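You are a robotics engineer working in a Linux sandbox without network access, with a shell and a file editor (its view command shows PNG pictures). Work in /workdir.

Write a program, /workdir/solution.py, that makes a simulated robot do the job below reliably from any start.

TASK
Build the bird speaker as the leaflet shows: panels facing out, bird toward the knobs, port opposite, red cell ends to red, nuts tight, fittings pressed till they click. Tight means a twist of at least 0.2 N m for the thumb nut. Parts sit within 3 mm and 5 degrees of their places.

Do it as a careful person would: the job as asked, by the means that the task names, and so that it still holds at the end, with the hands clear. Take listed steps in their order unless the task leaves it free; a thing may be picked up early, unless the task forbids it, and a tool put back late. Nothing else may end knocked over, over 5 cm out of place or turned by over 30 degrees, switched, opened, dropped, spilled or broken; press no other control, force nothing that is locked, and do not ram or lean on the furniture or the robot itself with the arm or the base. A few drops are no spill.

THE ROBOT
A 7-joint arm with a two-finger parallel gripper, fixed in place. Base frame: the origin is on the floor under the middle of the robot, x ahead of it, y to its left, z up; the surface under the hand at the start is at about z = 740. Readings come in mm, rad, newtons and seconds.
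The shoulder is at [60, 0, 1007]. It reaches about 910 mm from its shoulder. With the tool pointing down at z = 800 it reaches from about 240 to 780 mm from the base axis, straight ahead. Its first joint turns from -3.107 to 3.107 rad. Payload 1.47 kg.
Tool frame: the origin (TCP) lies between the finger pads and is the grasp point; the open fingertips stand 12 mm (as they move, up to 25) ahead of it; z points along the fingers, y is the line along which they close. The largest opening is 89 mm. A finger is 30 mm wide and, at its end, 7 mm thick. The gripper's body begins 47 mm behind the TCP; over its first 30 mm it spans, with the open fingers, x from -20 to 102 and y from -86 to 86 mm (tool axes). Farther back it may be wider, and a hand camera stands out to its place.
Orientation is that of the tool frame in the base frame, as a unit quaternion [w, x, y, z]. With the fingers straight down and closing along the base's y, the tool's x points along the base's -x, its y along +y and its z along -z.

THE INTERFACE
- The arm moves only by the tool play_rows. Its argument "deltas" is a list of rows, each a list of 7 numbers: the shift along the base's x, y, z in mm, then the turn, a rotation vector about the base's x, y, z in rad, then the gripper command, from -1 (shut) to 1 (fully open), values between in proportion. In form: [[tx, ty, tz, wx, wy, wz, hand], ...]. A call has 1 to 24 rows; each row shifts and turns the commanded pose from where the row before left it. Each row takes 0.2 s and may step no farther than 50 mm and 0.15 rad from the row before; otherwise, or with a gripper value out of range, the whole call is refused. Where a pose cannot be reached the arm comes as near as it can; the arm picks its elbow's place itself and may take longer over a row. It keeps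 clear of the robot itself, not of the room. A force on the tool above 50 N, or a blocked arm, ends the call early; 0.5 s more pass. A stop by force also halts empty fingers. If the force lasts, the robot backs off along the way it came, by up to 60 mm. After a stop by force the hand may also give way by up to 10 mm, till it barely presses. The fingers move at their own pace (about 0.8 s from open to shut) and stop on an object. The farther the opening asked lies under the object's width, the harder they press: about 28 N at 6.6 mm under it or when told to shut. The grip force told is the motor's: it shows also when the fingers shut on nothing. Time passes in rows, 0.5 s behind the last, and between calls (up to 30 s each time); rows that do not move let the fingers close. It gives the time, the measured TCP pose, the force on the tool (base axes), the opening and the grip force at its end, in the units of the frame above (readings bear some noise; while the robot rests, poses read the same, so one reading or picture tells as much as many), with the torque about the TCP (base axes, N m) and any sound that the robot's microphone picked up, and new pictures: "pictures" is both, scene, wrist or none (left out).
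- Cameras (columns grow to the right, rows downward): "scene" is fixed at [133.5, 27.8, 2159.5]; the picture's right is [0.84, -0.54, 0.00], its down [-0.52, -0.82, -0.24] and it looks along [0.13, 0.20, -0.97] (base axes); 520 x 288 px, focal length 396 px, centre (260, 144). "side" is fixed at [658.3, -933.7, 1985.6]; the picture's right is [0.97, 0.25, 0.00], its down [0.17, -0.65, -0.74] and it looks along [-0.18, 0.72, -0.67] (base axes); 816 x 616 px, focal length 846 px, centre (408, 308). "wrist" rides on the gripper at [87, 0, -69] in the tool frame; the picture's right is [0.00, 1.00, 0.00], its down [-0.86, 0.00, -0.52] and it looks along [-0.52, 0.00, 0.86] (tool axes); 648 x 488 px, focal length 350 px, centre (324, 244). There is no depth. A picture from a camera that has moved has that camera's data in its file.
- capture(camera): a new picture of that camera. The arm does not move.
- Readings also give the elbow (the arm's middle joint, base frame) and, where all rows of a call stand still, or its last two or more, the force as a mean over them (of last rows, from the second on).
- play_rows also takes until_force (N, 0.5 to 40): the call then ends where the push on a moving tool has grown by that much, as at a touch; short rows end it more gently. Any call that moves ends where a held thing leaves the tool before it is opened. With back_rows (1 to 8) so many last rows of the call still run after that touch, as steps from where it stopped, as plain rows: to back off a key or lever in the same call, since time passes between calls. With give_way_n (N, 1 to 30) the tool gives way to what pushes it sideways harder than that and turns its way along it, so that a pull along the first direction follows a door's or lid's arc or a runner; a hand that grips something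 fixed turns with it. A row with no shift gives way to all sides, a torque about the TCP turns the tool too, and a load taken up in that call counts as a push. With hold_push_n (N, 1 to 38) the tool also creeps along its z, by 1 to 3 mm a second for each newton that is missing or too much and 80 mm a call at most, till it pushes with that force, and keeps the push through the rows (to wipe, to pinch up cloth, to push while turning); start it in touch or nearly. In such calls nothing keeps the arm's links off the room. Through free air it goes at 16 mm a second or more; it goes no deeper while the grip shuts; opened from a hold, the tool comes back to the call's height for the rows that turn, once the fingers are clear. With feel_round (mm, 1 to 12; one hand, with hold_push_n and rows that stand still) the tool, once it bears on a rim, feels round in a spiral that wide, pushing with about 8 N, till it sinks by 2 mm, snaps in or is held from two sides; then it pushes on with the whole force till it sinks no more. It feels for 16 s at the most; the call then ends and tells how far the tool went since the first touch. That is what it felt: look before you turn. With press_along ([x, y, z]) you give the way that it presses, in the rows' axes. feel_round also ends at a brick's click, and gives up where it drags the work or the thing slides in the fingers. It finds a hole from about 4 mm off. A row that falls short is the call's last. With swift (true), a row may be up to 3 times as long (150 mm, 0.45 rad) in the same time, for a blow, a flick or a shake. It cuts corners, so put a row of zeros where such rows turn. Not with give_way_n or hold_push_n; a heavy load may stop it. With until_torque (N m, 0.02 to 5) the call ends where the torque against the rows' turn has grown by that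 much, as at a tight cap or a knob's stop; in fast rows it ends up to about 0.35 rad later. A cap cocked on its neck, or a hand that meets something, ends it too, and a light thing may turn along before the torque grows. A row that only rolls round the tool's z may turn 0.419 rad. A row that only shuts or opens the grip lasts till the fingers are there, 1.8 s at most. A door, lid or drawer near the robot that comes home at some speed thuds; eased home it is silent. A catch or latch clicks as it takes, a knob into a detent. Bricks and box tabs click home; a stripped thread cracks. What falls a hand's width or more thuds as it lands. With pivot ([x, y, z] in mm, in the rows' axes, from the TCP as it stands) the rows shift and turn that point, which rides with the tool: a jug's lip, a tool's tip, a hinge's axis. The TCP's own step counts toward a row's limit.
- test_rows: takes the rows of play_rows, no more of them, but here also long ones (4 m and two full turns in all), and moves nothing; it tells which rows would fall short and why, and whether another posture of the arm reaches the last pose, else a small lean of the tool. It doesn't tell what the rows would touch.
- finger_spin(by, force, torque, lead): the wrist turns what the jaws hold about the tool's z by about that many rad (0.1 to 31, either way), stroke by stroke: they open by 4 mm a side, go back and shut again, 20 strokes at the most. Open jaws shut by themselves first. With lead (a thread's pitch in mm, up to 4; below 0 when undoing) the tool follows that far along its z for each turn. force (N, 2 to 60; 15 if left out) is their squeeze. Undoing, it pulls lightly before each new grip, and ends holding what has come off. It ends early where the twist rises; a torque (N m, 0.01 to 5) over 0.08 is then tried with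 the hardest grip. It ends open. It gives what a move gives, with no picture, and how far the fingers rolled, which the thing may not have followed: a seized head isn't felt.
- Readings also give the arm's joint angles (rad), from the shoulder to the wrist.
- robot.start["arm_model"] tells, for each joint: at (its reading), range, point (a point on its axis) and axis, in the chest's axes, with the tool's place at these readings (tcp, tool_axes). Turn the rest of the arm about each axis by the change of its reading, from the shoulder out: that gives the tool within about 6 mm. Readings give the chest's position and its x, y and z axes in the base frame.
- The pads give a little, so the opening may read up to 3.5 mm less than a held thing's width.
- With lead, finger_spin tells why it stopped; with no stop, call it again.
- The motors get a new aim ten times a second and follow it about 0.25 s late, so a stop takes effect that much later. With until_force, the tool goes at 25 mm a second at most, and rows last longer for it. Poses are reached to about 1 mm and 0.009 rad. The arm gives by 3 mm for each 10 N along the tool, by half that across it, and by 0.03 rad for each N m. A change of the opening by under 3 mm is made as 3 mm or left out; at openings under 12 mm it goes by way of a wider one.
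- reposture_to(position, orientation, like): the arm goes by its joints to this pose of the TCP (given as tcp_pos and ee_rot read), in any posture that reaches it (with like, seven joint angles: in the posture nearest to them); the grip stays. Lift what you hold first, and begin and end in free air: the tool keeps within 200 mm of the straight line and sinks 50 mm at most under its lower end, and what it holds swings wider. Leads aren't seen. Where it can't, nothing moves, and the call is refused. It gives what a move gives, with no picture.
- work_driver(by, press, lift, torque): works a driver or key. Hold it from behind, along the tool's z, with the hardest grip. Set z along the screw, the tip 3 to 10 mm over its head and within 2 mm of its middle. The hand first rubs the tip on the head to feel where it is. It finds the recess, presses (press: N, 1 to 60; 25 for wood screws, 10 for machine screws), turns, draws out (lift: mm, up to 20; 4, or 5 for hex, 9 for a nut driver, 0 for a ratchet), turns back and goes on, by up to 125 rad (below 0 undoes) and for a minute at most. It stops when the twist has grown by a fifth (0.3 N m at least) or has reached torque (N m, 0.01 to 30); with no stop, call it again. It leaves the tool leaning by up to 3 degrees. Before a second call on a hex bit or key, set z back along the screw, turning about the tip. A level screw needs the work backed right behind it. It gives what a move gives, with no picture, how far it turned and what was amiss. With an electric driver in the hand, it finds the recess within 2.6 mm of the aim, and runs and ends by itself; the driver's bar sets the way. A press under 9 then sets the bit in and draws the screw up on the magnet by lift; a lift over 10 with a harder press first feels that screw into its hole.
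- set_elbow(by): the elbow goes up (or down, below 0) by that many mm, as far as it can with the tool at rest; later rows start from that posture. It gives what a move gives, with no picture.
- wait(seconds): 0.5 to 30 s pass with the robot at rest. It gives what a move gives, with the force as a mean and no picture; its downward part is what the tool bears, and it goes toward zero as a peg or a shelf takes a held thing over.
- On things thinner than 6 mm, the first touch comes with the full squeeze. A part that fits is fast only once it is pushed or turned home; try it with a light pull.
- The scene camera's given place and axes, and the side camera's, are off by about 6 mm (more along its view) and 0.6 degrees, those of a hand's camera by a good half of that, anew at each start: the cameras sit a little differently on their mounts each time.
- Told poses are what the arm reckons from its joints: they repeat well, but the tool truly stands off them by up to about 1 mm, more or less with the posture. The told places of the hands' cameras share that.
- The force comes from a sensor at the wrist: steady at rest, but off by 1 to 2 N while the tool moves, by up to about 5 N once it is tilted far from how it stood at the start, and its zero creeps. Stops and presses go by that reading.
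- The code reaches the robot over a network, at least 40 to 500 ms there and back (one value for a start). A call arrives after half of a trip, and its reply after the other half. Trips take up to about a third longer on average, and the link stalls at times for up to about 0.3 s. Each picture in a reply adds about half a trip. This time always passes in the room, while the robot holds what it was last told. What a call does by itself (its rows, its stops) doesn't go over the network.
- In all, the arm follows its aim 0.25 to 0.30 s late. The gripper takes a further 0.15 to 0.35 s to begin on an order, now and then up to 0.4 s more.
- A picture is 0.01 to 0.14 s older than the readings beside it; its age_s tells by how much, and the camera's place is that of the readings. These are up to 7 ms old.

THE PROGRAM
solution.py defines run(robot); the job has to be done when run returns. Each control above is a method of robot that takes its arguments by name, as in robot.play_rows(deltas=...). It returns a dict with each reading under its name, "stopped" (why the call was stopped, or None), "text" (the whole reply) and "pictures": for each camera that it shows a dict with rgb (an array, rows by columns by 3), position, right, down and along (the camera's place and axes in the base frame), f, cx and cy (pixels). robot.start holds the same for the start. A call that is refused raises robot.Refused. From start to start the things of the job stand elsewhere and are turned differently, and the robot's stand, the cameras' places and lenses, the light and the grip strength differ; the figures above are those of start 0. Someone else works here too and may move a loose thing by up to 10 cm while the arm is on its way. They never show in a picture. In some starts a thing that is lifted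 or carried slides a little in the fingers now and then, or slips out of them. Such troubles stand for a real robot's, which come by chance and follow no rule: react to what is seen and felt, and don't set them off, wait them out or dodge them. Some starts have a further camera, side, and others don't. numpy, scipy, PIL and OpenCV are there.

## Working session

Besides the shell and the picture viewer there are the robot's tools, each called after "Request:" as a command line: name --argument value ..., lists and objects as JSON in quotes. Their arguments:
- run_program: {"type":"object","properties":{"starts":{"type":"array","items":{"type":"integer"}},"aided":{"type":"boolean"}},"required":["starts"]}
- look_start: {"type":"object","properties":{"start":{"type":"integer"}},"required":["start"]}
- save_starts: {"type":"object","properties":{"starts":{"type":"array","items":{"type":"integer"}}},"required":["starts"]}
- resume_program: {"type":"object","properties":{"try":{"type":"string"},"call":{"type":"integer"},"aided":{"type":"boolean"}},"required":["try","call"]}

Start 0 reads:
t: 0.0
tcp_pos: [290.0, 234.8, 1011.0]
ee_rot: [0.001, -0.001, 1.0, 0.003]
force: [0.0, 0.0, 0.0]
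moment: [0.0, 0.0, 0.0]
width: 88.7
grip_force: 0.0
joint angles: [0.775, -0.515, 0.016, 2.396, 0.01, 1.255, -2.358]
elbow: [-11.0, -67.9, 1287.9]
chest position: [0.0, 0.1, 1006.9]
chest axes: [[1.0, 0.0, 0.0], [0.0, 1.0, 0.0], [0.0, 0.0, 1.0]]
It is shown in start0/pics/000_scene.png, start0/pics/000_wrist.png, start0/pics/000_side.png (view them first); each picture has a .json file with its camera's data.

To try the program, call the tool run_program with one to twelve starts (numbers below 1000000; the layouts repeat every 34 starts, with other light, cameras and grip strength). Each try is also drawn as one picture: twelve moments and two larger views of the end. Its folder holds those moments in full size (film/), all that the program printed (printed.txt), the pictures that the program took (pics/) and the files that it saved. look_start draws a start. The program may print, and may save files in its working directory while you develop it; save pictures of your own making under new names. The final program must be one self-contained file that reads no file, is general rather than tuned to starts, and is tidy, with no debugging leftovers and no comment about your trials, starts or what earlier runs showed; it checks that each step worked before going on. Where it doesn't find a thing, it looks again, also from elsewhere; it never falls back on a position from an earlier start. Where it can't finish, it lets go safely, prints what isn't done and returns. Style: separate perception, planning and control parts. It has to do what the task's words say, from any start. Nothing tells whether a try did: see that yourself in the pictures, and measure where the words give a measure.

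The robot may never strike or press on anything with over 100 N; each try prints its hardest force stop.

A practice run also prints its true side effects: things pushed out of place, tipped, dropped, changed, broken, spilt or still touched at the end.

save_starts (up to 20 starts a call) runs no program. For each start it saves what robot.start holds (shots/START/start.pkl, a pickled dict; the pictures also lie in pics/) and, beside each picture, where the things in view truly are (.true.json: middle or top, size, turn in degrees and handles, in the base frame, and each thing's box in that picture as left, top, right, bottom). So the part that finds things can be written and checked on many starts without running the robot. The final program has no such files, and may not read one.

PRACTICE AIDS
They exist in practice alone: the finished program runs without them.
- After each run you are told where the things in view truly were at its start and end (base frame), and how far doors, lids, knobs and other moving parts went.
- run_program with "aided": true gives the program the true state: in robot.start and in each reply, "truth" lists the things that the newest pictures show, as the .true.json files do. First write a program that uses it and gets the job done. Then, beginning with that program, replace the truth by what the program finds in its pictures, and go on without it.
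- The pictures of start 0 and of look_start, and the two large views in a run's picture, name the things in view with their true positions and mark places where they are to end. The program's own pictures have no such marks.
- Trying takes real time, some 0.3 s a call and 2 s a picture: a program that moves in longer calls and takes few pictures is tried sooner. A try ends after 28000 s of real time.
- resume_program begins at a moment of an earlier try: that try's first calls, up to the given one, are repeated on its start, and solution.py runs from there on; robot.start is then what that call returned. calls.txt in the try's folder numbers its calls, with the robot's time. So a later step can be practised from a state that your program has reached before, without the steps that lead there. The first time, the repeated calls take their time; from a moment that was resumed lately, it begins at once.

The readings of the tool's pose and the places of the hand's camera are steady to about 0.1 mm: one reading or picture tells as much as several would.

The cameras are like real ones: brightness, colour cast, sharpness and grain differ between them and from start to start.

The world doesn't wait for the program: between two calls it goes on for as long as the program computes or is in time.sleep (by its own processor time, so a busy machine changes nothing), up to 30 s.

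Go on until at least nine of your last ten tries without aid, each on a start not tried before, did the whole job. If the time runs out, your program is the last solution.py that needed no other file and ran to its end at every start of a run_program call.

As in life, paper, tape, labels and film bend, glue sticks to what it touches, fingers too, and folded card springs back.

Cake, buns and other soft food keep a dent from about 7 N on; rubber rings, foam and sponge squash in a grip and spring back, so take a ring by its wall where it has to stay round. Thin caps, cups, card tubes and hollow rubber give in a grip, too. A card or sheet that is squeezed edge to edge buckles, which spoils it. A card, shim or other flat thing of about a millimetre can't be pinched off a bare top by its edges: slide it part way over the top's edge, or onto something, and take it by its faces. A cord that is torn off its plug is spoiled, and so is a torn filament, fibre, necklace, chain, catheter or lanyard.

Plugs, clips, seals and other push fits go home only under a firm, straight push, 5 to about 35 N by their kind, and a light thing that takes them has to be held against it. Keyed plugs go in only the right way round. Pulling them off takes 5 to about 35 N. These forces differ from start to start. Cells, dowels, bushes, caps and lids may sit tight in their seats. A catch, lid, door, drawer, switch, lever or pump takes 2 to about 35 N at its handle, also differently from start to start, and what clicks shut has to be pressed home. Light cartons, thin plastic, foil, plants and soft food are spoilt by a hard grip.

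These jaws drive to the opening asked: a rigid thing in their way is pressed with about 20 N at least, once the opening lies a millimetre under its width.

```bash
cd /workdir; ls -laR . | head -50; cat start0/pics/*.json; nproc; free -g; python3 -V
```

```text
.:
total 16
drwxr-xr-x  4 agent agent 4096 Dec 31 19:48 .
drwxr-xr-x 22 root  root  4096 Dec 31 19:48 ..
drwxr-xr-x  2 agent agent 4096 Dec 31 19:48 pics
drwxr-xr-x  3 agent agent 4096 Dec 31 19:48 start0

./pics:
total 8
drwxr-xr-x 2 agent agent 4096 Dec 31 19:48 .
drwxr-xr-x 4 agent agent 4096 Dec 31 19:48 ..

./start0:
total 12
drwxr-xr-x 3 agent agent 4096 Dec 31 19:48 .
drwxr-xr-x 4 agent agent 4096 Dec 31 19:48 ..
drwxr-xr-x 2 agent agent 4096 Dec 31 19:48 pics

./start0/pics:
total 1348
drwxr-xr-x 2 agent agent   4096 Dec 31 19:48 .
drwxr-xr-x 3 agent agent   4096 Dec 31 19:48 ..
-rw-r--r-- 1 agent agent    194 Jan  1  1970 000_scene.json
-rw-r--r-- 1 agent agent 234380 Jan  1  1970 000_scene.png
-rw-r--r-- 1 agent agent    195 Jan  1  1970 000_side.json
-rw-r--r-- 1 agent agent 655335 Jan  1  1970 000_side.png
-rw-r--r-- 1 agent agent    193 Jan  1  1970 000_wrist.json
-rw-r--r-- 1 agent agent 464478 Jan  1  1970 000_wrist.png
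{"position": [133.5, 27.8, 2159.5], "right": [0.8437, -0.5368, 0.0], "down": [-0.5215, -0.8198, -0.2366], "along": [0.127, 0.1996, -0.9716], "f": 395.6, "cx": 260.0, "cy": 144.0, "age_s": 0.038}{"position": [658.3, -933.7, 1985.6], "right": [0.9688, 0.2479, 0.0], "down": [0.1662, -0.6496, -0.7419], "along": [-0.1839, 0.7187, -0.6706], "f": 846.2, "cx": 408.0, "cy": 308.0, "age_s": 0.02}{"position": [202.6, 233.8, 1080.6], "right": [-0.0009, 1.0, 0.0056], "down": [0.8551, -0.0021, 0.5185], "along": [0.5185, 0.0053, -0.855], "f": 349.9, "cx": 324.0, "cy": 244.0, "age_s": 0.041}2
               total        used        free      shared  buff/cache   available
Mem:               3           0           3           0           0           3
Swap:              0           0           0
Python 3.13.15
```

View /workdir/start0/pics/000_scene.png

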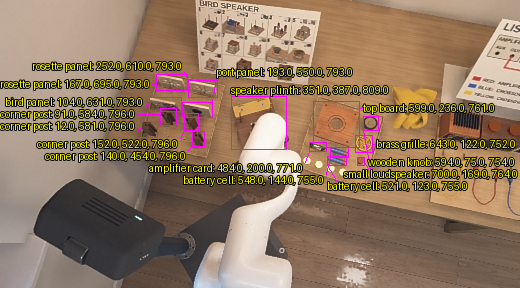

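View /workdir/start0/pics/000_wrist.png

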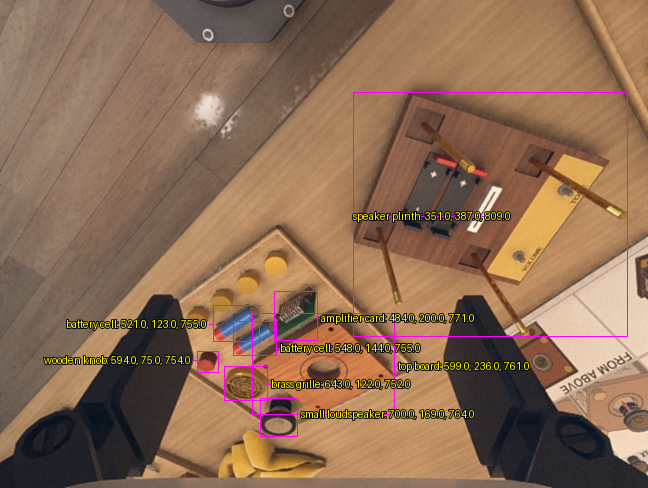

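View /workdir/start0/pics/000_side.png

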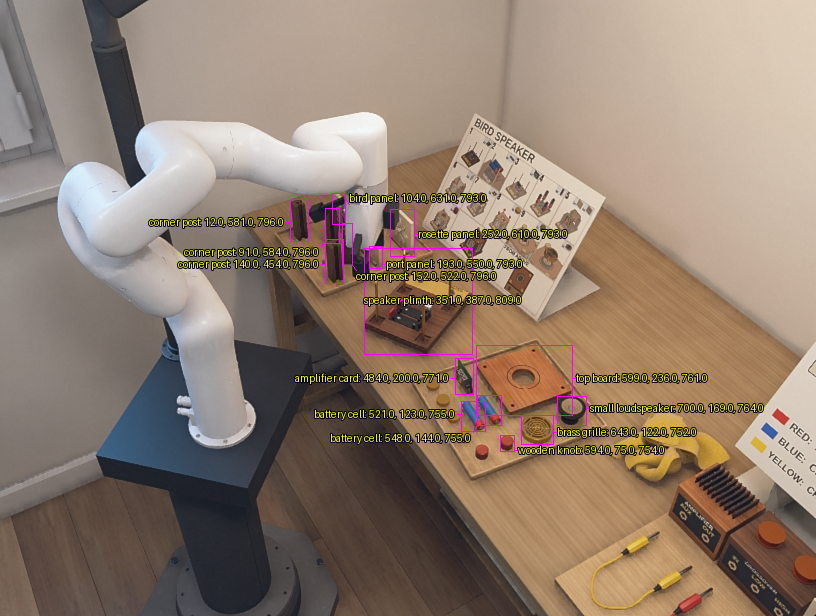

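Request:
save_starts --starts '[0,1,2,3,4,5,6,7,8,9,10,11,12,13,14,15,16,17,18,19]'

```text
shots/0: start.pkl, pics/000_scene.true.json, pics/000_wrist.true.json, pics/000_side.true.json
shots/1: start.pkl, pics/000_scene.true.json, pics/000_wrist.true.json, pics/000_side.true.json
shots/2: start.pkl, pics/000_scene.true.json, pics/000_wrist.true.json, pics/000_side.true.json
shots/3: start.pkl, pics/000_scene.true.json, pics/000_wrist.true.json, pics/000_side.true.json
shots/4: start.pkl, pics/000_scene.true.json, pics/000_wrist.true.json, pics/000_side.true.json
shots/5: start.pkl, pics/000_scene.true.json, pics/000_wrist.true.json, pics/000_side.true.json
shots/6: start.pkl, pics/000_scene.true.json, pics/000_wrist.true.json, pics/000_side.true.json
shots/7: start.pkl, pics/000_scene.true.json, pics/000_wrist.true.json, pics/000_side.true.json
shots/8: start.pkl, pics/000_scene.true.json, pics/000_wrist.true.json, pics/000_side.true.json
shots/9: start.pkl, pics/000_scene.true.json, pics/000_wrist.true.json, pics/000_side.true.json
shots/10: start.pkl, pics/000_scene.true.json, pics/000_wrist.true.json, pics/000_side.true.json
shots/11: start.pkl, pics/000_scene.true.json, pics/000_wrist.true.json, pics/000_side.true.json
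shots/12: start.pkl, pics/000_scene.true.json, pics/000_wrist.true.json, pics/000_side.true.json
shots/13: start.pkl, pics/000_scene.true.json, pics/000_wrist.true.json, pics/000_side.true.json
shots/14: start.pkl, pics/000_scene.true.json, pics/000_wrist.true.json, pics/000_side.true.json
shots/15: start.pkl, pics/000_scene.true.json, pics/000_wrist.true.json, pics/000_side.true.json
shots/16: start.pkl, pics/000_scene.true.json, pics/000_wrist.true.json, pics/000_side.true.json
shots/17: start.pkl, pics/000_scene.true.json, pics/000_wrist.true.json, pics/000_side.true.json
shots/18: start.pkl, pics/000_scene.true.json, pics/000_wrist.true.json, pics/000_side.true.json
shots/19: start.pkl, pics/000_scene.true.json, pics/000_wrist.true.json, pics/000_side.true.json
```

```bash
cd /workdir; ls -R shots/0; cat shots/0/pics/*side.true.json; python3 -c "
import pickle
d=pickle.load(open('shots/0/start.pkl','rb'))
for k,v in d.items():
    if k!='pictures': print(k,v)
"; pip list 2>/dev/null
```

```text
shots/0:
pics
start.pkl

shots/0/pics:
000_scene.json
000_scene.png
000_scene.true.json
000_side.json
000_side.png
000_side.true.json
000_wrist.json
000_wrist.png
000_wrist.true.json
{"time_s": 0.0, "things": [{"name": "speaker plinth", "centre": [351.0, 387.0, 809.0], "size": [154.0, 201.0, 139.0], "yaw": 163.0, "tilt": 0, "foot_top_z": [740.0, 879.0], "box": [364, 248, 472, 354]}, {"name": "corner post", "centre": [12.0, 581.0, 796.0], "size": [26.0, 26.0, 100.0], "yaw": -45.0, "tilt": 0, "foot_top_z": [746.0, 846.0], "box": [290, 199, 308, 241]}, {"name": "corner post", "centre": [91.0, 584.0, 796.0], "size": [26.0, 26.0, 100.0], "yaw": -154.0, "tilt": 0, "foot_top_z": [746.0, 846.0], "box": [325, 208, 339, 243]}, {"name": "corner post", "centre": [152.0, 522.0, 796.0], "size":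 [26.0, 26.0, 100.0], "yaw": 104.0, "tilt": 0, "foot_top_z": [746.0, 846.0], "box": [342, 223, 352, 265]}, {"name": "corner post", "centre": [140.0, 454.0, 796.0], "size": [26.0, 26.0, 100.0], "yaw": -45.0, "tilt": 0, "foot_top_z": [746.0, 846.0], "box": [325, 239, 343, 283]}, {"name": "bird panel", "centre": [104.0, 631.0, 793.0], "size": [97.0, 14.0, 94.0], "yaw": -45.0, "tilt": 5, "foot_top_z": [745.0, 841.0], "box": [332, 193, 345, 224]}, {"name": "port panel", "centre": [193.0, 550.0, 793.0], "size": [97.0, 12.0, 94.0], "yaw": -45.0, "tilt": 0, "foot_top_z": [746.0, 840.0], "box": [369, 246, 382, 268]}, {"name": "rosette panel", "centre": [167.0, 695.0, 793.0], "size": [97.0, 13.0, 94.0], "yaw": -45.0, "tilt": 0, "foot_top_z": [746.0, 840.0]}, {"name": "rosette panel", "centre": [252.0, 610.0, 793.0], "size": [97.0, 13.0, 94.0], "yaw": -45.0, "tilt": 0, "foot_top_z": [746.0, 840.0], "box": [390, 209, 414, 256]}, {"name": "top board", "centre": [599.0, 236.0, 761.0], "size": [138.0, 138.0, 10.0], "yaw": -52.0, "tilt": 0, "foot_top_z": [756.0, 766.0], "box": [476, 345, 572, 415]}, {"name": "small loudspeaker", "centre": [700.0, 169.0, 764.0], "size": [53.0, 53.0, 36.0], "yaw": -52.0, "tilt": 0, "foot_top_z": [746.0, 782.0], "box": [557, 396, 586, 425]}, {"name": "brass grille", "centre": [643.0, 122.0, 752.0], "size": [60.0, 60.0, 13.0], "yaw": -52.0, "tilt": 0, "foot_top_z": [746.0, 759.0], "box": [521, 415, 553, 444]}, {"name": "amplifier card", "centre": [484.0, 200.0, 771.0], "size": [60.0, 12.0, 51.0], "yaw": -52.0, "tilt": 2, "foot_top_z": [746.0, 797.0], "box": [455, 358, 473, 394]}, {"name": "battery cell", "centre": [548.0, 144.0, 755.0], "size": [65.0, 18.0, 18.0], "yaw": -52.0, "tilt": 3, "foot_top_z": [745.0, 765.0], "box": [477, 395, 501, 425]}, {"name":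 "wooden knob", "centre": [594.0, 75.0, 754.0], "size": [24.0, 24.0, 17.0], "yaw": -52.0, "tilt": 0, "foot_top_z": [746.0, 763.0], "box": [500, 435, 514, 451]}, {"name": "battery cell", "centre": [521.0, 123.0, 755.0], "size": [65.0, 18.0, 18.0], "yaw": -52.0, "tilt": 3, "foot_top_z": [745.0, 765.0], "box": [461, 401, 485, 431]}]}stopped None
text t: 0.0
tcp_pos: [290.0, 234.8, 1011.0]
ee_rot: [0.001, -0.001, 1.0, 0.003]
force: [0.0, 0.0, 0.0]
moment: [0.0, 0.0, 0.0]
width: 88.7
grip_force: 0.0
joint angles: [0.775, -0.515, 0.016, 2.396, 0.01, 1.255, -2.358]
elbow: [-11.0, -67.9, 1287.9]
chest position: [0.0, 0.1, 1006.9]
chest axes: [[1.0, 0.0, 0.0], [0.0, 1.0, 0.0], [0.0, 0.0, 1.0]]
t 0.0
tcp_pos [290.0, 234.8, 1011.0]
ee_rot [0.001, -0.001, 1.0, 0.003]
force [0.0, 0.0, 0.0]
moment [0.0, 0.0, 0.0]
width 88.7
grip_force 0.0
joint angles [0.775, -0.515, 0.016, 2.396, 0.01, 1.255, -2.358]
elbow [-11.0, -67.9, 1287.9]
chest position [0.0, 0.1, 1006.9]
chest axes [[1.0, 0.0, 0.0], [0.0, 1.0, 0.0], [0.0, 0.0, 1.0]]
arm_model {'at': [0.77493, -0.5147, 0.01658, 2.39564, 0.011, 1.25489, -2.35724], 'range': [[-3.05433, 3.05433], [-2.02458, 2.05949], [-3.05433, 3.05433], [-0.05236, 3.15905], [-3.05433, 3.05433], [-1.65806, 3.10669], [-3.05433, 3.05433]], 'point': [[60.0, 0.0, 0.0], [60.0, 0.0, 0.0], [-43.1, -100.9, 255.0], [-11.0, -68.3, 280.9], [235.5, 179.8, 250.2], [235.5, 179.8, 250.2], [289.5, 234.2, 153.6]], 'axis': [[0.0, 0.0, 1.0], [-0.6997, 0.7145, 0.0], [-0.3517, -0.3445, 0.8704], [-0.7099, 0.7043, -0.0082], [0.6725, 0.6743, -0.3052], [-0.7076, 0.7067, 0.0023], [0.0024, 0.0057, -1.0]], 'slides': [False, False, False, False, False, False, False], 'tcp': [289.8, 235.0, 3.8], 'tool_axes': [[-1.0, -0.0016, -0.0024], [-0.0016, 1.0, 0.0057], [0.0024, 0.0057, -1.0]]}
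```

```bash
cd /workdir; python3 -c "
import numpy, scipy, PIL, cv2; print(numpy.__version__, scipy.__version__, PIL.__version__, cv2.__version__)
"; python3 -c "import torch" ; python3 -c "import sklearn"; python3 -c "import matplotlib"; which gcc g++ cc clang; python3 -c "
import pkgutil; print([m.name for m in pkgutil.iter_modules() if 'site-packages' in str(m.module_finder)])"
python3 - <<'E'
import json,glob
for s in range(20):
    T={}
    for c in ['scene','side','wrist']:
        try: d=json.load(open(f'shots/{s}/pics/000_{c}.true.json'))
        except Exception as e: print('no',c); continue
        for t in d['things']: T[(t['name'],tuple(t['centre']))]=t
    print('---',s)
    if s<4:
      for k,t in sorted(T.items()): print(t['name'],t['centre'],t['size'],t['yaw'],t['tilt'],{a:b for a,b in t.items() if a not in ('name','centre','size','yaw','tilt','box')})
    else:
      for k,t in sorted(T.items()):
        if t['name'] in('speaker plinth','top board','bird panel'):print(t['name'],t['centre'],t['size'],t['yaw'],t['tilt'])
E
```

```text
2.3.5 1.16.1 12.3.0 4.12.0
['OpenGL', 'PIL', 'absl', 'etils', 'fsspec', 'glfw', 'importlib_resources', 'mujoco', 'numpy', 'scipy', 'typing_extensions', 'zipp']
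--- 0
amplifier card [484.0, 200.0, 771.0] [60.0, 12.0, 51.0] -52.0 2 {'foot_top_z': [746.0, 797.0]}
battery cell [521.0, 123.0, 755.0] [65.0, 18.0, 18.0] -52.0 3 {'foot_top_z': [745.0, 765.0]}
battery cell [548.0, 144.0, 755.0] [65.0, 18.0, 18.0] -52.0 3 {'foot_top_z': [745.0, 765.0]}
bird panel [104.0, 631.0, 793.0] [97.0, 14.0, 94.0] -45.0 5 {'foot_top_z': [745.0, 841.0]}
brass grille [643.0, 122.0, 752.0] [60.0, 60.0, 13.0] -52.0 0 {'foot_top_z': [746.0, 759.0]}
corner post [12.0, 581.0, 796.0] [26.0, 26.0, 100.0] -45.0 0 {'foot_top_z': [746.0, 846.0]}
corner post [91.0, 584.0, 796.0] [26.0, 26.0, 100.0] -154.0 0 {'foot_top_z': [746.0, 846.0]}
corner post [140.0, 454.0, 796.0] [26.0, 26.0, 100.0] -45.0 0 {'foot_top_z': [746.0, 846.0]}
corner post [152.0, 522.0, 796.0] [26.0, 26.0, 100.0] 104.0 0 {'foot_top_z': [746.0, 846.0]}
port panel [193.0, 550.0, 793.0] [97.0, 12.0, 94.0] -45.0 0 {'foot_top_z': [746.0, 840.0]}
rosette panel [167.0, 695.0, 793.0] [97.0, 13.0, 94.0] -45.0 0 {'foot_top_z': [746.0, 840.0]}
rosette panel [252.0, 610.0, 793.0] [97.0, 13.0, 94.0] -45.0 0 {'foot_top_z': [746.0, 840.0]}
small loudspeaker [700.0, 169.0, 764.0] [53.0, 53.0, 36.0] -52.0 0 {'foot_top_z': [746.0, 782.0]}
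speaker plinth [351.0, 387.0, 809.0] [154.0, 201.0, 139.0] 163.0 0 {'foot_top_z': [740.0, 879.0]}
top board [599.0, 236.0, 761.0] [138.0, 138.0, 10.0] -52.0 0 {'foot_top_z': [756.0, 766.0]}
wooden knob [594.0, 75.0, 754.0] [24.0, 24.0, 17.0] -52.0 0 {'foot_top_z': [746.0, 763.0]}
--- 1
amplifier card [363.0, 238.0, 771.0] [60.0, 12.0, 51.0] -46.0 2 {'foot_top_z': [746.0, 797.0]}
battery cell [407.0, 165.0, 755.0] [65.0, 18.0, 18.0] -46.0 3 {'foot_top_z': [745.0, 765.0]}
battery cell [432.0, 189.0, 755.0] [65.0, 18.0, 18.0] -46.0 3 {'foot_top_z': [745.0, 765.0]}
bird panel [-7.0, 670.0, 793.0] [97.0, 14.0, 94.0] -43.0 6 {'foot_top_z': [745.0, 841.0]}
brass grille [528.0, 175.0, 752.0] [60.0, 60.0, 13.0] -46.0 0 {'foot_top_z': [746.0, 759.0]}
corner post [-97.0, 618.0, 796.0] [26.0, 26.0, 100.0] -43.0 0 {'foot_top_z': [746.0, 846.0]}
corner post [-54.0, 576.0, 796.0] [26.0, 26.0, 100.0] 47.0 0 {'foot_top_z': [746.0, 846.0]}
corner post [2.0, 589.0, 796.0] [26.0, 26.0, 100.0] -45.0 0 {'foot_top_z': [746.0, 846.0]}
corner post [34.0, 494.0, 796.0] [26.0, 26.0, 100.0] -43.0 0 {'foot_top_z': [746.0, 846.0]}
port panel [84.0, 591.0, 793.0] [97.0, 12.0, 94.0] -43.0 0 {'foot_top_z': [746.0, 840.0]}
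rosette panel [55.0, 735.0, 793.0] [97.0, 13.0, 94.0] -43.0 0 {'foot_top_z': [746.0, 840.0]}
rosette panel [142.0, 652.0, 793.0] [97.0, 13.0, 94.0] -43.0 0 {'foot_top_z': [746.0, 840.0]}
small loudspeaker [581.0, 228.0, 764.0] [53.0, 53.0, 36.0] -46.0 0 {'foot_top_z': [746.0, 782.0]}
speaker plinth [237.0, 409.0, 809.0] [154.0, 201.0, 139.0] -53.0 0 {'foot_top_z': [740.0, 879.0]}
top board [474.0, 285.0, 761.0] [138.0, 138.0, 10.0] -46.0 0 {'foot_top_z': [756.0, 766.0]}
wooden knob [484.0, 124.0, 754.0] [24.0, 24.0, 17.0] -46.0 0 {'foot_top_z': [746.0, 763.0]}
--- 2
amplifier card [537.0, 292.0, 771.0] [60.0, 12.0, 51.0] -48.0 2 {'foot_top_z': [746.0, 797.0]}
battery cell [578.0, 218.0, 755.0] [65.0, 18.0, 18.0] -49.0 3 {'foot_top_z': [745.0, 765.0]}
battery cell [604.0, 240.0, 755.0] [65.0, 18.0, 18.0] -49.0 3 {'foot_top_z': [745.0, 765.0]}
bird panel [152.0, 762.0, 793.0] [97.0, 14.0, 94.0] -44.0 5 {'foot_top_z': [745.0, 841.0]}
brass grille [700.0, 223.0, 752.0] [60.0, 60.0, 13.0] -48.0 0 {'foot_top_z': [746.0, 759.0]}
corner post [61.0, 711.0, 796.0] [26.0, 26.0, 100.0] -44.0 0 {'foot_top_z': [746.0, 846.0]}
corner post [104.0, 669.0, 796.0] [26.0, 26.0, 100.0] 46.0 0 {'foot_top_z': [746.0, 846.0]}
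corner post [146.0, 628.0, 796.0] [26.0, 26.0, 100.0] 46.0 0 {'foot_top_z': [746.0, 846.0]}
corner post [189.0, 586.0, 796.0] [26.0, 26.0, 100.0] -44.0 0 {'foot_top_z': [746.0, 846.0]}
port panel [241.0, 682.0, 793.0] [97.0, 12.0, 94.0] -44.0 0 {'foot_top_z': [746.0, 840.0]}
rosette panel [214.0, 826.0, 793.0] [97.0, 13.0, 94.0] -44.0 0 {'foot_top_z': [746.0, 840.0]}
rosette panel [300.0, 742.0, 793.0] [97.0, 13.0, 94.0] -44.0 0 {'foot_top_z': [746.0, 840.0]}
small loudspeaker [754.0, 273.0, 764.0] [53.0, 53.0, 36.0] -48.0 0 {'foot_top_z': [746.0, 782.0]}
speaker plinth [447.0, 499.0, 809.0] [154.0, 201.0, 139.0] -57.0 0 {'foot_top_z': [740.0, 879.0]}
top board [650.0, 335.0, 761.0] [138.0, 138.0, 10.0] -48.0 0 {'foot_top_z': [756.0, 766.0]}
wooden knob [653.0, 173.0, 754.0] [24.0, 24.0, 17.0] -48.0 0 {'foot_top_z': [746.0, 763.0]}
--- 3
amplifier card [387.0, 219.0, 771.0] [60.0, 12.0, 51.0] -41.0 2 {'foot_top_z': [746.0, 797.0]}
battery cell [437.0, 150.0, 755.0] [65.0, 18.0, 18.0] -41.0 3 {'foot_top_z': [745.0, 765.0]}
battery cell [459.0, 176.0, 755.0] [65.0, 18.0, 18.0] -41.0 3 {'foot_top_z': [745.0, 765.0]}
bird panel [1.0, 670.0, 793.0] [97.0, 14.0, 94.0] -42.0 5 {'foot_top_z': [745.0, 841.0]}
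brass grille [557.0, 171.0, 752.0] [60.0, 60.0, 13.0] -41.0 0 {'foot_top_z': [746.0, 759.0]}
corner post [-88.0, 616.0, 796.0] [26.0, 26.0, 100.0] -42.0 0 {'foot_top_z': [746.0, 846.0]}
corner post [-34.0, 650.0, 796.0] [26.0, 26.0, 100.0] -17.0 0 {'foot_top_z': [746.0, 846.0]}
corner post [16.0, 590.0, 796.0] [26.0, 26.0, 100.0] 1.0 0 {'foot_top_z': [746.0, 846.0]}
corner post [45.0, 495.0, 796.0] [26.0, 26.0, 100.0] -42.0 0 {'foot_top_z': [746.0, 846.0]}
port panel [93.0, 593.0, 793.0] [97.0, 12.0, 94.0] -42.0 0 {'foot_top_z': [746.0, 840.0]}
rosette panel [61.0, 736.0, 793.0] [97.0, 13.0, 94.0] -42.0 0 {'foot_top_z': [746.0, 840.0]}
rosette panel [150.0, 656.0, 793.0] [97.0, 13.0, 94.0] -42.0 0 {'foot_top_z': [746.0, 840.0]}
small loudspeaker [604.0, 228.0, 764.0] [53.0, 53.0, 36.0] -41.0 0 {'foot_top_z': [746.0, 782.0]}
speaker plinth [246.0, 407.0, 809.0] [154.0, 201.0, 139.0] 95.0 0 {'foot_top_z': [740.0, 879.0]}
top board [493.0, 276.0, 761.0] [138.0, 138.0, 10.0] -41.0 0 {'foot_top_z': [756.0, 766.0]}
wooden knob [517.0, 116.0, 754.0] [24.0, 24.0, 17.0] -41.0 0 {'foot_top_z': [746.0, 763.0]}
--- 4
bird panel [16.0, 745.0, 793.0] [97.0, 14.0, 94.0] -45.0 5
speaker plinth [252.0, 478.0, 809.0] [154.0, 201.0, 139.0] -100.0 0
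top board [491.0, 342.0, 761.0] [138.0, 138.0, 10.0] -50.0 0
--- 5
bird panel [82.0, 756.0, 793.0] [97.0, 14.0, 94.0] -51.0 5
speaker plinth [349.0, 526.0, 809.0] [154.0, 201.0, 139.0] -59.0 0
top board [527.0, 361.0, 761.0] [138.0, 138.0, 10.0] -50.0 0
--- 6
bird panel [179.0, 708.0, 793.0] [97.0, 14.0, 94.0] -49.0 5
speaker plinth [454.0, 443.0, 809.0] [154.0, 201.0, 139.0] 155.0 0
top board [680.0, 309.0, 761.0] [138.0, 138.0, 10.0] -52.0 0
--- 7
bird panel [204.0, 744.0, 793.0] [97.0, 14.0, 94.0] -46.0 5
speaker plinth [457.0, 489.0, 809.0] [154.0, 201.0, 139.0] 60.0 0
top board [679.0, 330.0, 761.0] [138.0, 138.0, 10.0] -38.0 0
--- 8
bird panel [153.0, 669.0, 793.0] [97.0, 14.0, 94.0] -43.0 5
speaker plinth [395.0, 421.0, 809.0] [154.0, 201.0, 139.0] -158.0 0
top board [628.0, 265.0, 761.0] [138.0, 138.0, 10.0] -51.0 0
--- 9
bird panel [16.0, 674.0, 793.0] [97.0, 14.0, 94.0] -45.0 6
speaker plinth [294.0, 437.0, 809.0] [154.0, 201.0, 139.0] -144.0 0
top board [475.0, 257.0, 761.0] [138.0, 138.0, 10.0] -42.0 0
--- 10
bird panel [178.0, 720.0, 793.0] [97.0, 14.0, 94.0] -48.0 6
speaker plinth [415.0, 443.0, 809.0] [154.0, 201.0, 139.0] -116.0 0
top board [660.0, 296.0, 761.0] [138.0, 138.0, 10.0] -48.0 0
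--- 11
bird panel [78.0, 679.0, 793.0] [97.0, 14.0, 94.0] -43.0 5
speaker plinth [338.0, 467.0, 809.0] [154.0, 201.0, 139.0] -37.0 0
top board [528.0, 296.0, 761.0] [138.0, 138.0, 10.0] -36.0 0
--- 12
bird panel [97.0, 618.0, 793.0] [97.0, 14.0, 94.0] -43.0 6
speaker plinth [325.0, 337.0, 809.0] [154.0, 201.0, 139.0] 134.0 0
top board [572.0, 191.0, 761.0] [138.0, 138.0, 10.0] -52.0 0
--- 13
bird panel [74.0, 687.0, 793.0] [97.0, 14.0, 94.0] -48.0 6
speaker plinth [336.0, 463.0, 809.0] [154.0, 201.0, 139.0] 132.0 0
top board [535.0, 302.0, 761.0] [138.0, 138.0, 10.0] -46.0 0
--- 14
bird panel [64.0, 732.0, 793.0] [97.0, 14.0, 94.0] -44.0 6
speaker plinth [301.0, 482.0, 809.0] [154.0, 201.0, 139.0] 116.0 0
top board [503.0, 362.0, 761.0] [138.0, 138.0, 10.0] -41.0 0
--- 15
bird panel [87.0, 745.0, 793.0] [97.0, 14.0, 94.0] -45.0 5
speaker plinth [302.0, 471.0, 809.0] [154.0, 201.0, 139.0] -61.0 0
top board [551.0, 335.0, 761.0] [138.0, 138.0, 10.0] -38.0 0
--- 16
bird panel [146.0, 678.0, 793.0] [97.0, 14.0, 94.0] -48.0 5
speaker plinth [428.0, 468.0, 809.0] [154.0, 201.0, 139.0] -148.0 0
top board [643.0, 259.0, 761.0] [138.0, 138.0, 10.0] -51.0 0
--- 17
bird panel [50.0, 707.0, 793.0] [97.0, 14.0, 94.0] -42.0 5
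speaker plinth [250.0, 453.0, 809.0] [154.0, 201.0, 139.0] -62.0 0
top board [496.0, 337.0, 761.0] [138.0, 138.0, 10.0] -44.0 0
--- 18
bird panel [87.0, 745.0, 793.0] [97.0, 14.0, 94.0] -45.0 5
speaker plinth [350.0, 524.0, 809.0] [154.0, 201.0, 139.0] 128.0 0
top board [564.0, 346.0, 761.0] [138.0, 138.0, 10.0] -38.0 0
--- 19
bird panel [137.0, 583.0, 793.0] [97.0, 14.0, 94.0] -44.0 5
speaker plinth [417.0, 368.0, 809.0] [154.0, 201.0, 139.0] 152.0 0
top board [630.0, 187.0, 761.0] [138.0, 138.0, 10.0] -44.0 0Traceback (most recent call last):
  File "<string>", line 1, in <module>
    import torch
ModuleNotFoundError: No module named 'torch'
Traceback (most recent call last):
  File "<string>", line 1, in <module>
    import sklearn
ModuleNotFoundError: No module named 'sklearn'
Traceback (most recent call last):
  File "<string>", line 1, in <module>
    import matplotlib
ModuleNotFoundError: No module named 'matplotlib'
which: no gcc in (/usr/local/sbin:/usr/local/bin:/usr/sbin:/usr/bin:/sbin:/bin)
which: no g++ in (/usr/local/sbin:/usr/local/bin:/usr/sbin:/usr/bin:/sbin:/bin)
which: no cc in (/usr/local/sbin:/usr/local/bin:/usr/sbin:/usr/bin:/sbin:/bin)
which: no clang in (/usr/local/sbin:/usr/local/bin:/usr/sbin:/usr/bin:/sbin:/bin)
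```

```bash
cd /workdir; mkdir -p v; python3 - <<'E'
from PIL import Image
import pickle
for nm,rng in (('a',range(0,6)),('b',range(6,12))):
  W=Image.new('RGB',(816*3,616*2))
  for i,s in enumerate(rng):
    d=pickle.load(open(f'shots/{s}/start.pkl','rb'))
    W.paste(Image.fromarray(d['pictures']['side']['rgb']),((i%3)*816,(i//3)*616))
  W.save(f'v/side_{nm}.png')
E
```

```text
(no output)
```

View /workdir/v/side_a.png

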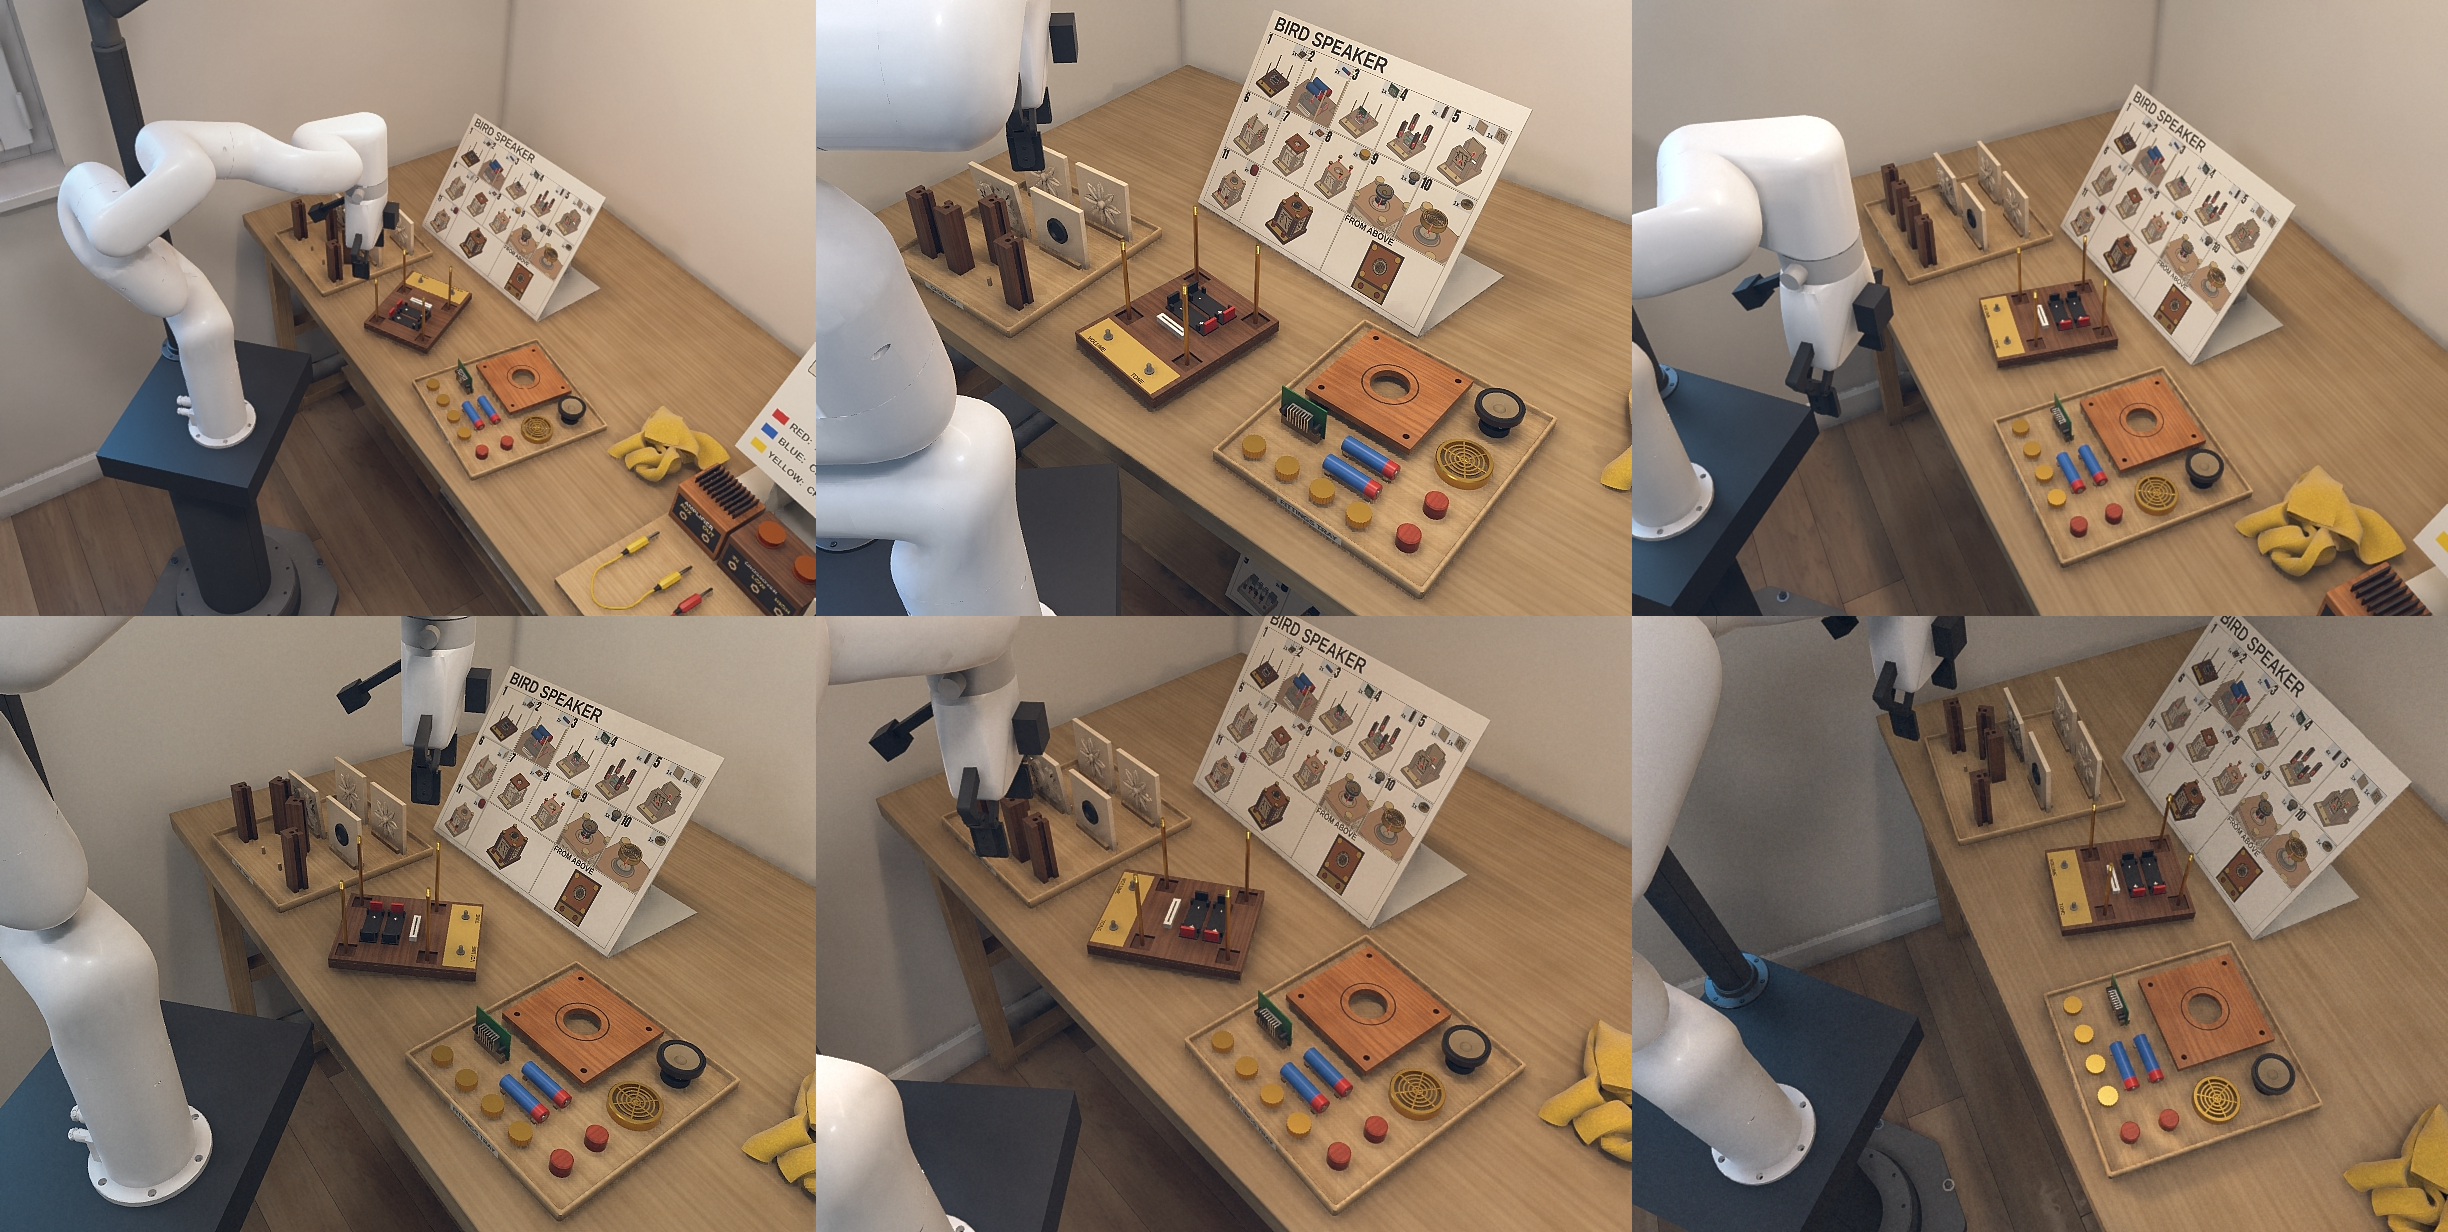

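```bash
cd /workdir; python3 - <<'E'
from PIL import Image
import pickle, numpy as np
d=pickle.load(open('shots/1/start.pkl','rb'))
im=Image.fromarray(d['pictures']['side']['rgb']).crop((370,0,730,345)).resize((1440,1380),Image.LANCZOS); im.save('v/leaf.png')
for s in range(20):
    d=pickle.load(open(f'shots/{s}/start.pkl','rb'))
    print(s,d['tcp_pos'],d['ee_rot'],d['joint angles'],d['chest position'],{k:(v['rgb'].shape,round(v['f']),np.round(v['position']).tolist()) for k,v in d['pictures'].items()})
print(d['pictures']['wrist'].keys(), {k:v for k,v in d['pictures']['wrist'].items() if k!='rgb'})
E
```

```text
0 [290.0, 234.8, 1011.0] [0.001, -0.001, 1.0, 0.003] [0.775, -0.515, 0.016, 2.396, 0.01, 1.255, -2.358] [0.0, 0.1, 1006.9] {'scene': ((288, 520, 3), 396, [134.0, 28.0, 2160.0]), 'wrist': ((488, 648, 3), 350, [203.0, 234.0, 1081.0]), 'side': ((616, 816, 3), 846, [658.0, -934.0, 1986.0])}
1 [97.6, 404.3, 1036.6] [0.002, 0.0, 1.0, 0.0] [1.47, -0.248, 0.01, 2.1, -0.002, 1.288, -1.662] [0.1, -0.1, 1007.0] {'scene': ((288, 520, 3), 287, [252.0, 478.0, 1834.0]), 'wrist': ((488, 648, 3), 350, [11.0, 404.0, 1106.0]), 'side': ((616, 816, 3), 846, [225.0, -374.0, 1444.0])}
2 [390.2, 26.8, 1094.3] [-0.001, -0.001, 1.0, 0.0] [1.302, -0.827, -0.757, 2.1, -0.532, 1.693, -2.482] [-0.0, -0.1, 1006.8] {'scene': ((288, 520, 3), 336, [81.0, 386.0, 1824.0]), 'wrist': ((488, 648, 3), 350, [304.0, 28.0, 1164.0]), 'side': ((616, 816, 3), 846, [774.0, -477.0, 1736.0])}
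3 [285.7, 358.6, 1033.9] [0.0, -0.001, 1.0, -0.001] [1.011, -0.185, 0.0, 2.046, 0.0, 1.281, -2.133] [-0.1, -0.0, 1007.1] {'scene': ((288, 520, 3), 396, [212.0, 270.0, 2203.0]), 'wrist': ((488, 648, 3), 350, [198.0, 358.0, 1104.0]), 'side': ((616, 816, 3), 742, [428.0, -399.0, 1410.0])}
4 [99.9, 355.3, 1011.4] [0.0, 0.0, 1.0, 0.0] [1.445, -0.407, 0.012, 2.311, 0.003, 1.237, -1.688] [-0.1, 0.1, 1007.0] {'scene': ((288, 520, 3), 310, [159.0, 366.0, 1844.0]), 'wrist': ((488, 648, 3), 350, [12.0, 356.0, 1081.0]), 'side': ((616, 816, 3), 792, [365.0, -278.0, 1492.0])}
5 [107.9, 450.1, 1081.1] [0.0, 0.0, 1.0, 0.0] [1.459, -0.089, 0.005, 1.812, 0.0, 1.419, -1.677] [0.2, -0.1, 1007.1] {'scene': ((288, 520, 3), 315, [296.0, 482.0, 1840.0]), 'wrist': ((488, 648, 3), 350, [22.0, 450.0, 1151.0]), 'side': ((616, 816, 3), 701, [482.0, -116.0, 1619.0])}
6 [461.9, 70.3, 1054.9] [0.0, 0.0, 1.0, 0.0] [1.548, -0.637, -1.037, 2.009, -0.539, 1.503, -2.491] [0.0, 0.1, 1007.1] {'scene': ((288, 520, 3), 396, [-127.0, 366.0, 2106.0]), 'wrist': ((488, 648, 3), 350, [376.0, 71.0, 1124.0]), 'side': ((616, 816, 3), 580, [1013.0, 89.0, 1545.0])}
7 [40.9, 470.1, 1073.3] [0.001, 0.0, 1.0, 0.0] [1.606, -0.03, 0.007, 1.77, -0.002, 1.401, -1.529] [0.0, -0.1, 1006.8] {'scene': ((288, 520, 3), 378, [242.0, 331.0, 1840.0]), 'wrist': ((488, 648, 3), 350, [-47.0, 470.0, 1143.0]), 'side': ((616, 816, 3), 709, [558.0, -287.0, 1503.0])}
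8 [422.7, 182.7, 991.8] [0.002, 0.001, 1.0, 0.0] [1.18, -0.295, -0.646, 2.208, -0.192, 1.175, -2.51] [0.2, 0.1, 1007.0] {'scene': ((288, 520, 3), 292, [532.0, 103.0, 1797.0]), 'wrist': ((488, 648, 3), 350, [335.0, 183.0, 1061.0]), 'side': ((616, 816, 3), 816, [-217.0, 391.0, 1661.0])}
9 [184.2, 311.5, 1000.7] [0.002, -0.001, 1.0, -0.001] [1.187, -0.482, 0.007, 2.398, 0.0, 1.225, -1.951] [-0.1, 0.0, 1007.0] {'scene': ((288, 520, 3), 396, [70.0, -29.0, 2165.0]), 'wrist': ((488, 648, 3), 350, [98.0, 311.0, 1070.0]), 'side': ((616, 816, 3), 753, [-556.0, 332.0, 1484.0])}
10 [467.2, 258.8, 1019.3] [0.0, 0.0, 1.0, 0.0] [0.506, 0.014, 0.061, 1.873, -0.002, 1.253, -2.574] [-0.1, 0.0, 1007.0] {'scene': ((288, 520, 3), 396, [288.0, -102.0, 2110.0]), 'wrist': ((488, 648, 3), 350, [380.0, 260.0, 1089.0]), 'side': ((616, 816, 3), 774, [-244.0, 357.0, 1629.0])}
11 [480.1, 24.6, 993.5] [0.0, 0.0, 1.0, 0.0] [1.511, -0.66, -1.18, 2.117, -0.618, 1.358, -2.571] [-0.0, 0.2, 1007.1] {'scene': ((288, 520, 3), 302, [80.0, 283.0, 1815.0]), 'wrist': ((488, 648, 3), 350, [393.0, 25.0, 1063.0]), 'side': ((616, 816, 3), 846, [536.0, -753.0, 2115.0])}
12 [104.5, 431.1, 1000.0] [0.0, 0.0, 1.0, 0.0] [1.438, -0.14, 0.03, 2.098, 0.005, 1.183, -1.677] [0.0, -0.2, 1007.1] {'scene': ((288, 520, 3), 396, [484.0, 431.0, 2184.0]), 'wrist': ((488, 648, 3), 350, [18.0, 432.0, 1070.0]), 'side': ((616, 816, 3), 831, [401.0, -531.0, 1369.0])}
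13 [130.3, 356.4, 1084.2] [0.001, -0.002, 1.0, 0.001] [1.335, -0.389, 0.035, 2.089, 0.012, 1.44, -1.778] [0.2, -0.0, 1006.9] {'scene': ((288, 520, 3), 271, [460.0, 103.0, 1769.0]), 'wrist': ((488, 648, 3), 350, [43.0, 355.0, 1154.0]), 'side': ((616, 816, 3), 846, [461.0, -717.0, 2151.0])}
14 [453.7, 88.5, 1000.6] [0.001, -0.001, 1.0, -0.003] [1.634, -0.724, -1.107, 2.152, -0.651, 1.412, -2.367] [0.0, 0.1, 1007.1] {'scene': ((288, 520, 3), 290, [167.0, 194.0, 1786.0]), 'wrist': ((488, 648, 3), 350, [366.0, 89.0, 1070.0]), 'side': ((616, 816, 3), 846, [1114.0, -152.0, 1608.0])}
15 [55.2, 430.2, 1011.8] [0.0, 0.0, 1.0, 0.0] [1.569, -0.157, 0.012, 2.08, 0.002, 1.218, -1.562] [-0.0, -0.0, 1007.0] {'scene': ((288, 520, 3), 272, [283.0, 145.0, 1800.0]), 'wrist': ((488, 648, 3), 350, [-31.0, 431.0, 1082.0]), 'side': ((616, 816, 3), 846, [689.0, -598.0, 2175.0])}
16 [240.1, 361.0, 999.0] [-0.001, 0.001, 1.0, 0.0] [1.129, -0.239, -0.019, 2.199, -0.003, 1.183, -2.03] [0.1, 0.0, 1006.9] {'scene': ((288, 520, 3), 396, [216.0, 224.0, 2195.0]), 'wrist': ((488, 648, 3), 350, [154.0, 360.0, 1069.0]), 'side': ((616, 816, 3), 739, [623.0, -411.0, 1379.0])}
17 [368.4, 133.0, 1086.5] [0.0, 0.0, 1.0, 0.0] [1.213, -0.607, -0.572, 2.14, -0.314, 1.532, -2.403] [-0.1, 0.1, 1007.0] {'scene': ((288, 520, 3), 349, [-24.0, 234.0, 1779.0]), 'wrist': ((488, 648, 3), 350, [283.0, 132.0, 1156.0]), 'side': ((616, 816, 3), 846, [248.0, -387.0, 1355.0])}
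18 [462.3, 27.7, 1013.7] [0.0, 0.001, 1.0, -0.001] [0.922, -0.353, -0.747, 2.159, -0.251, 1.255, -2.854] [-0.0, -0.0, 1006.9] {'scene': ((288, 520, 3), 339, [24.0, 288.0, 1798.0]), 'wrist': ((488, 648, 3), 350, [376.0, 27.0, 1083.0]), 'side': ((616, 816, 3), 599, [864.0, 76.0, 1549.0])}
19 [362.2, 106.8, 1081.8] [0.001, 0.0, 1.0, 0.001] [1.098, -0.653, -0.527, 2.194, -0.311, 1.532, -2.466] [0.1, -0.1, 1007.1] {'scene': ((288, 520, 3), 331, [336.0, 187.0, 1848.0]), 'wrist': ((488, 648, 3), 350, [276.0, 105.0, 1152.0]), 'side': ((616, 816, 3), 808, [-281.0, 321.0, 1608.0])}
dict_keys(['position', 'right', 'down', 'along', 'f', 'cx', 'cy', 'age_s', 'rgb']) {'position': array([ 275.5,  105.2, 1151.6]), 'right': array([-0.001 ,  1.    ,  0.0011]), 'down': array([8.548e-01, 2.000e-04, 5.189e-01]), 'along': array([ 0.5189,  0.0015, -0.8548]), 'f': 349.9, 'cx': 324.0, 'cy': 244.0, 'age_s': 0.041}
```

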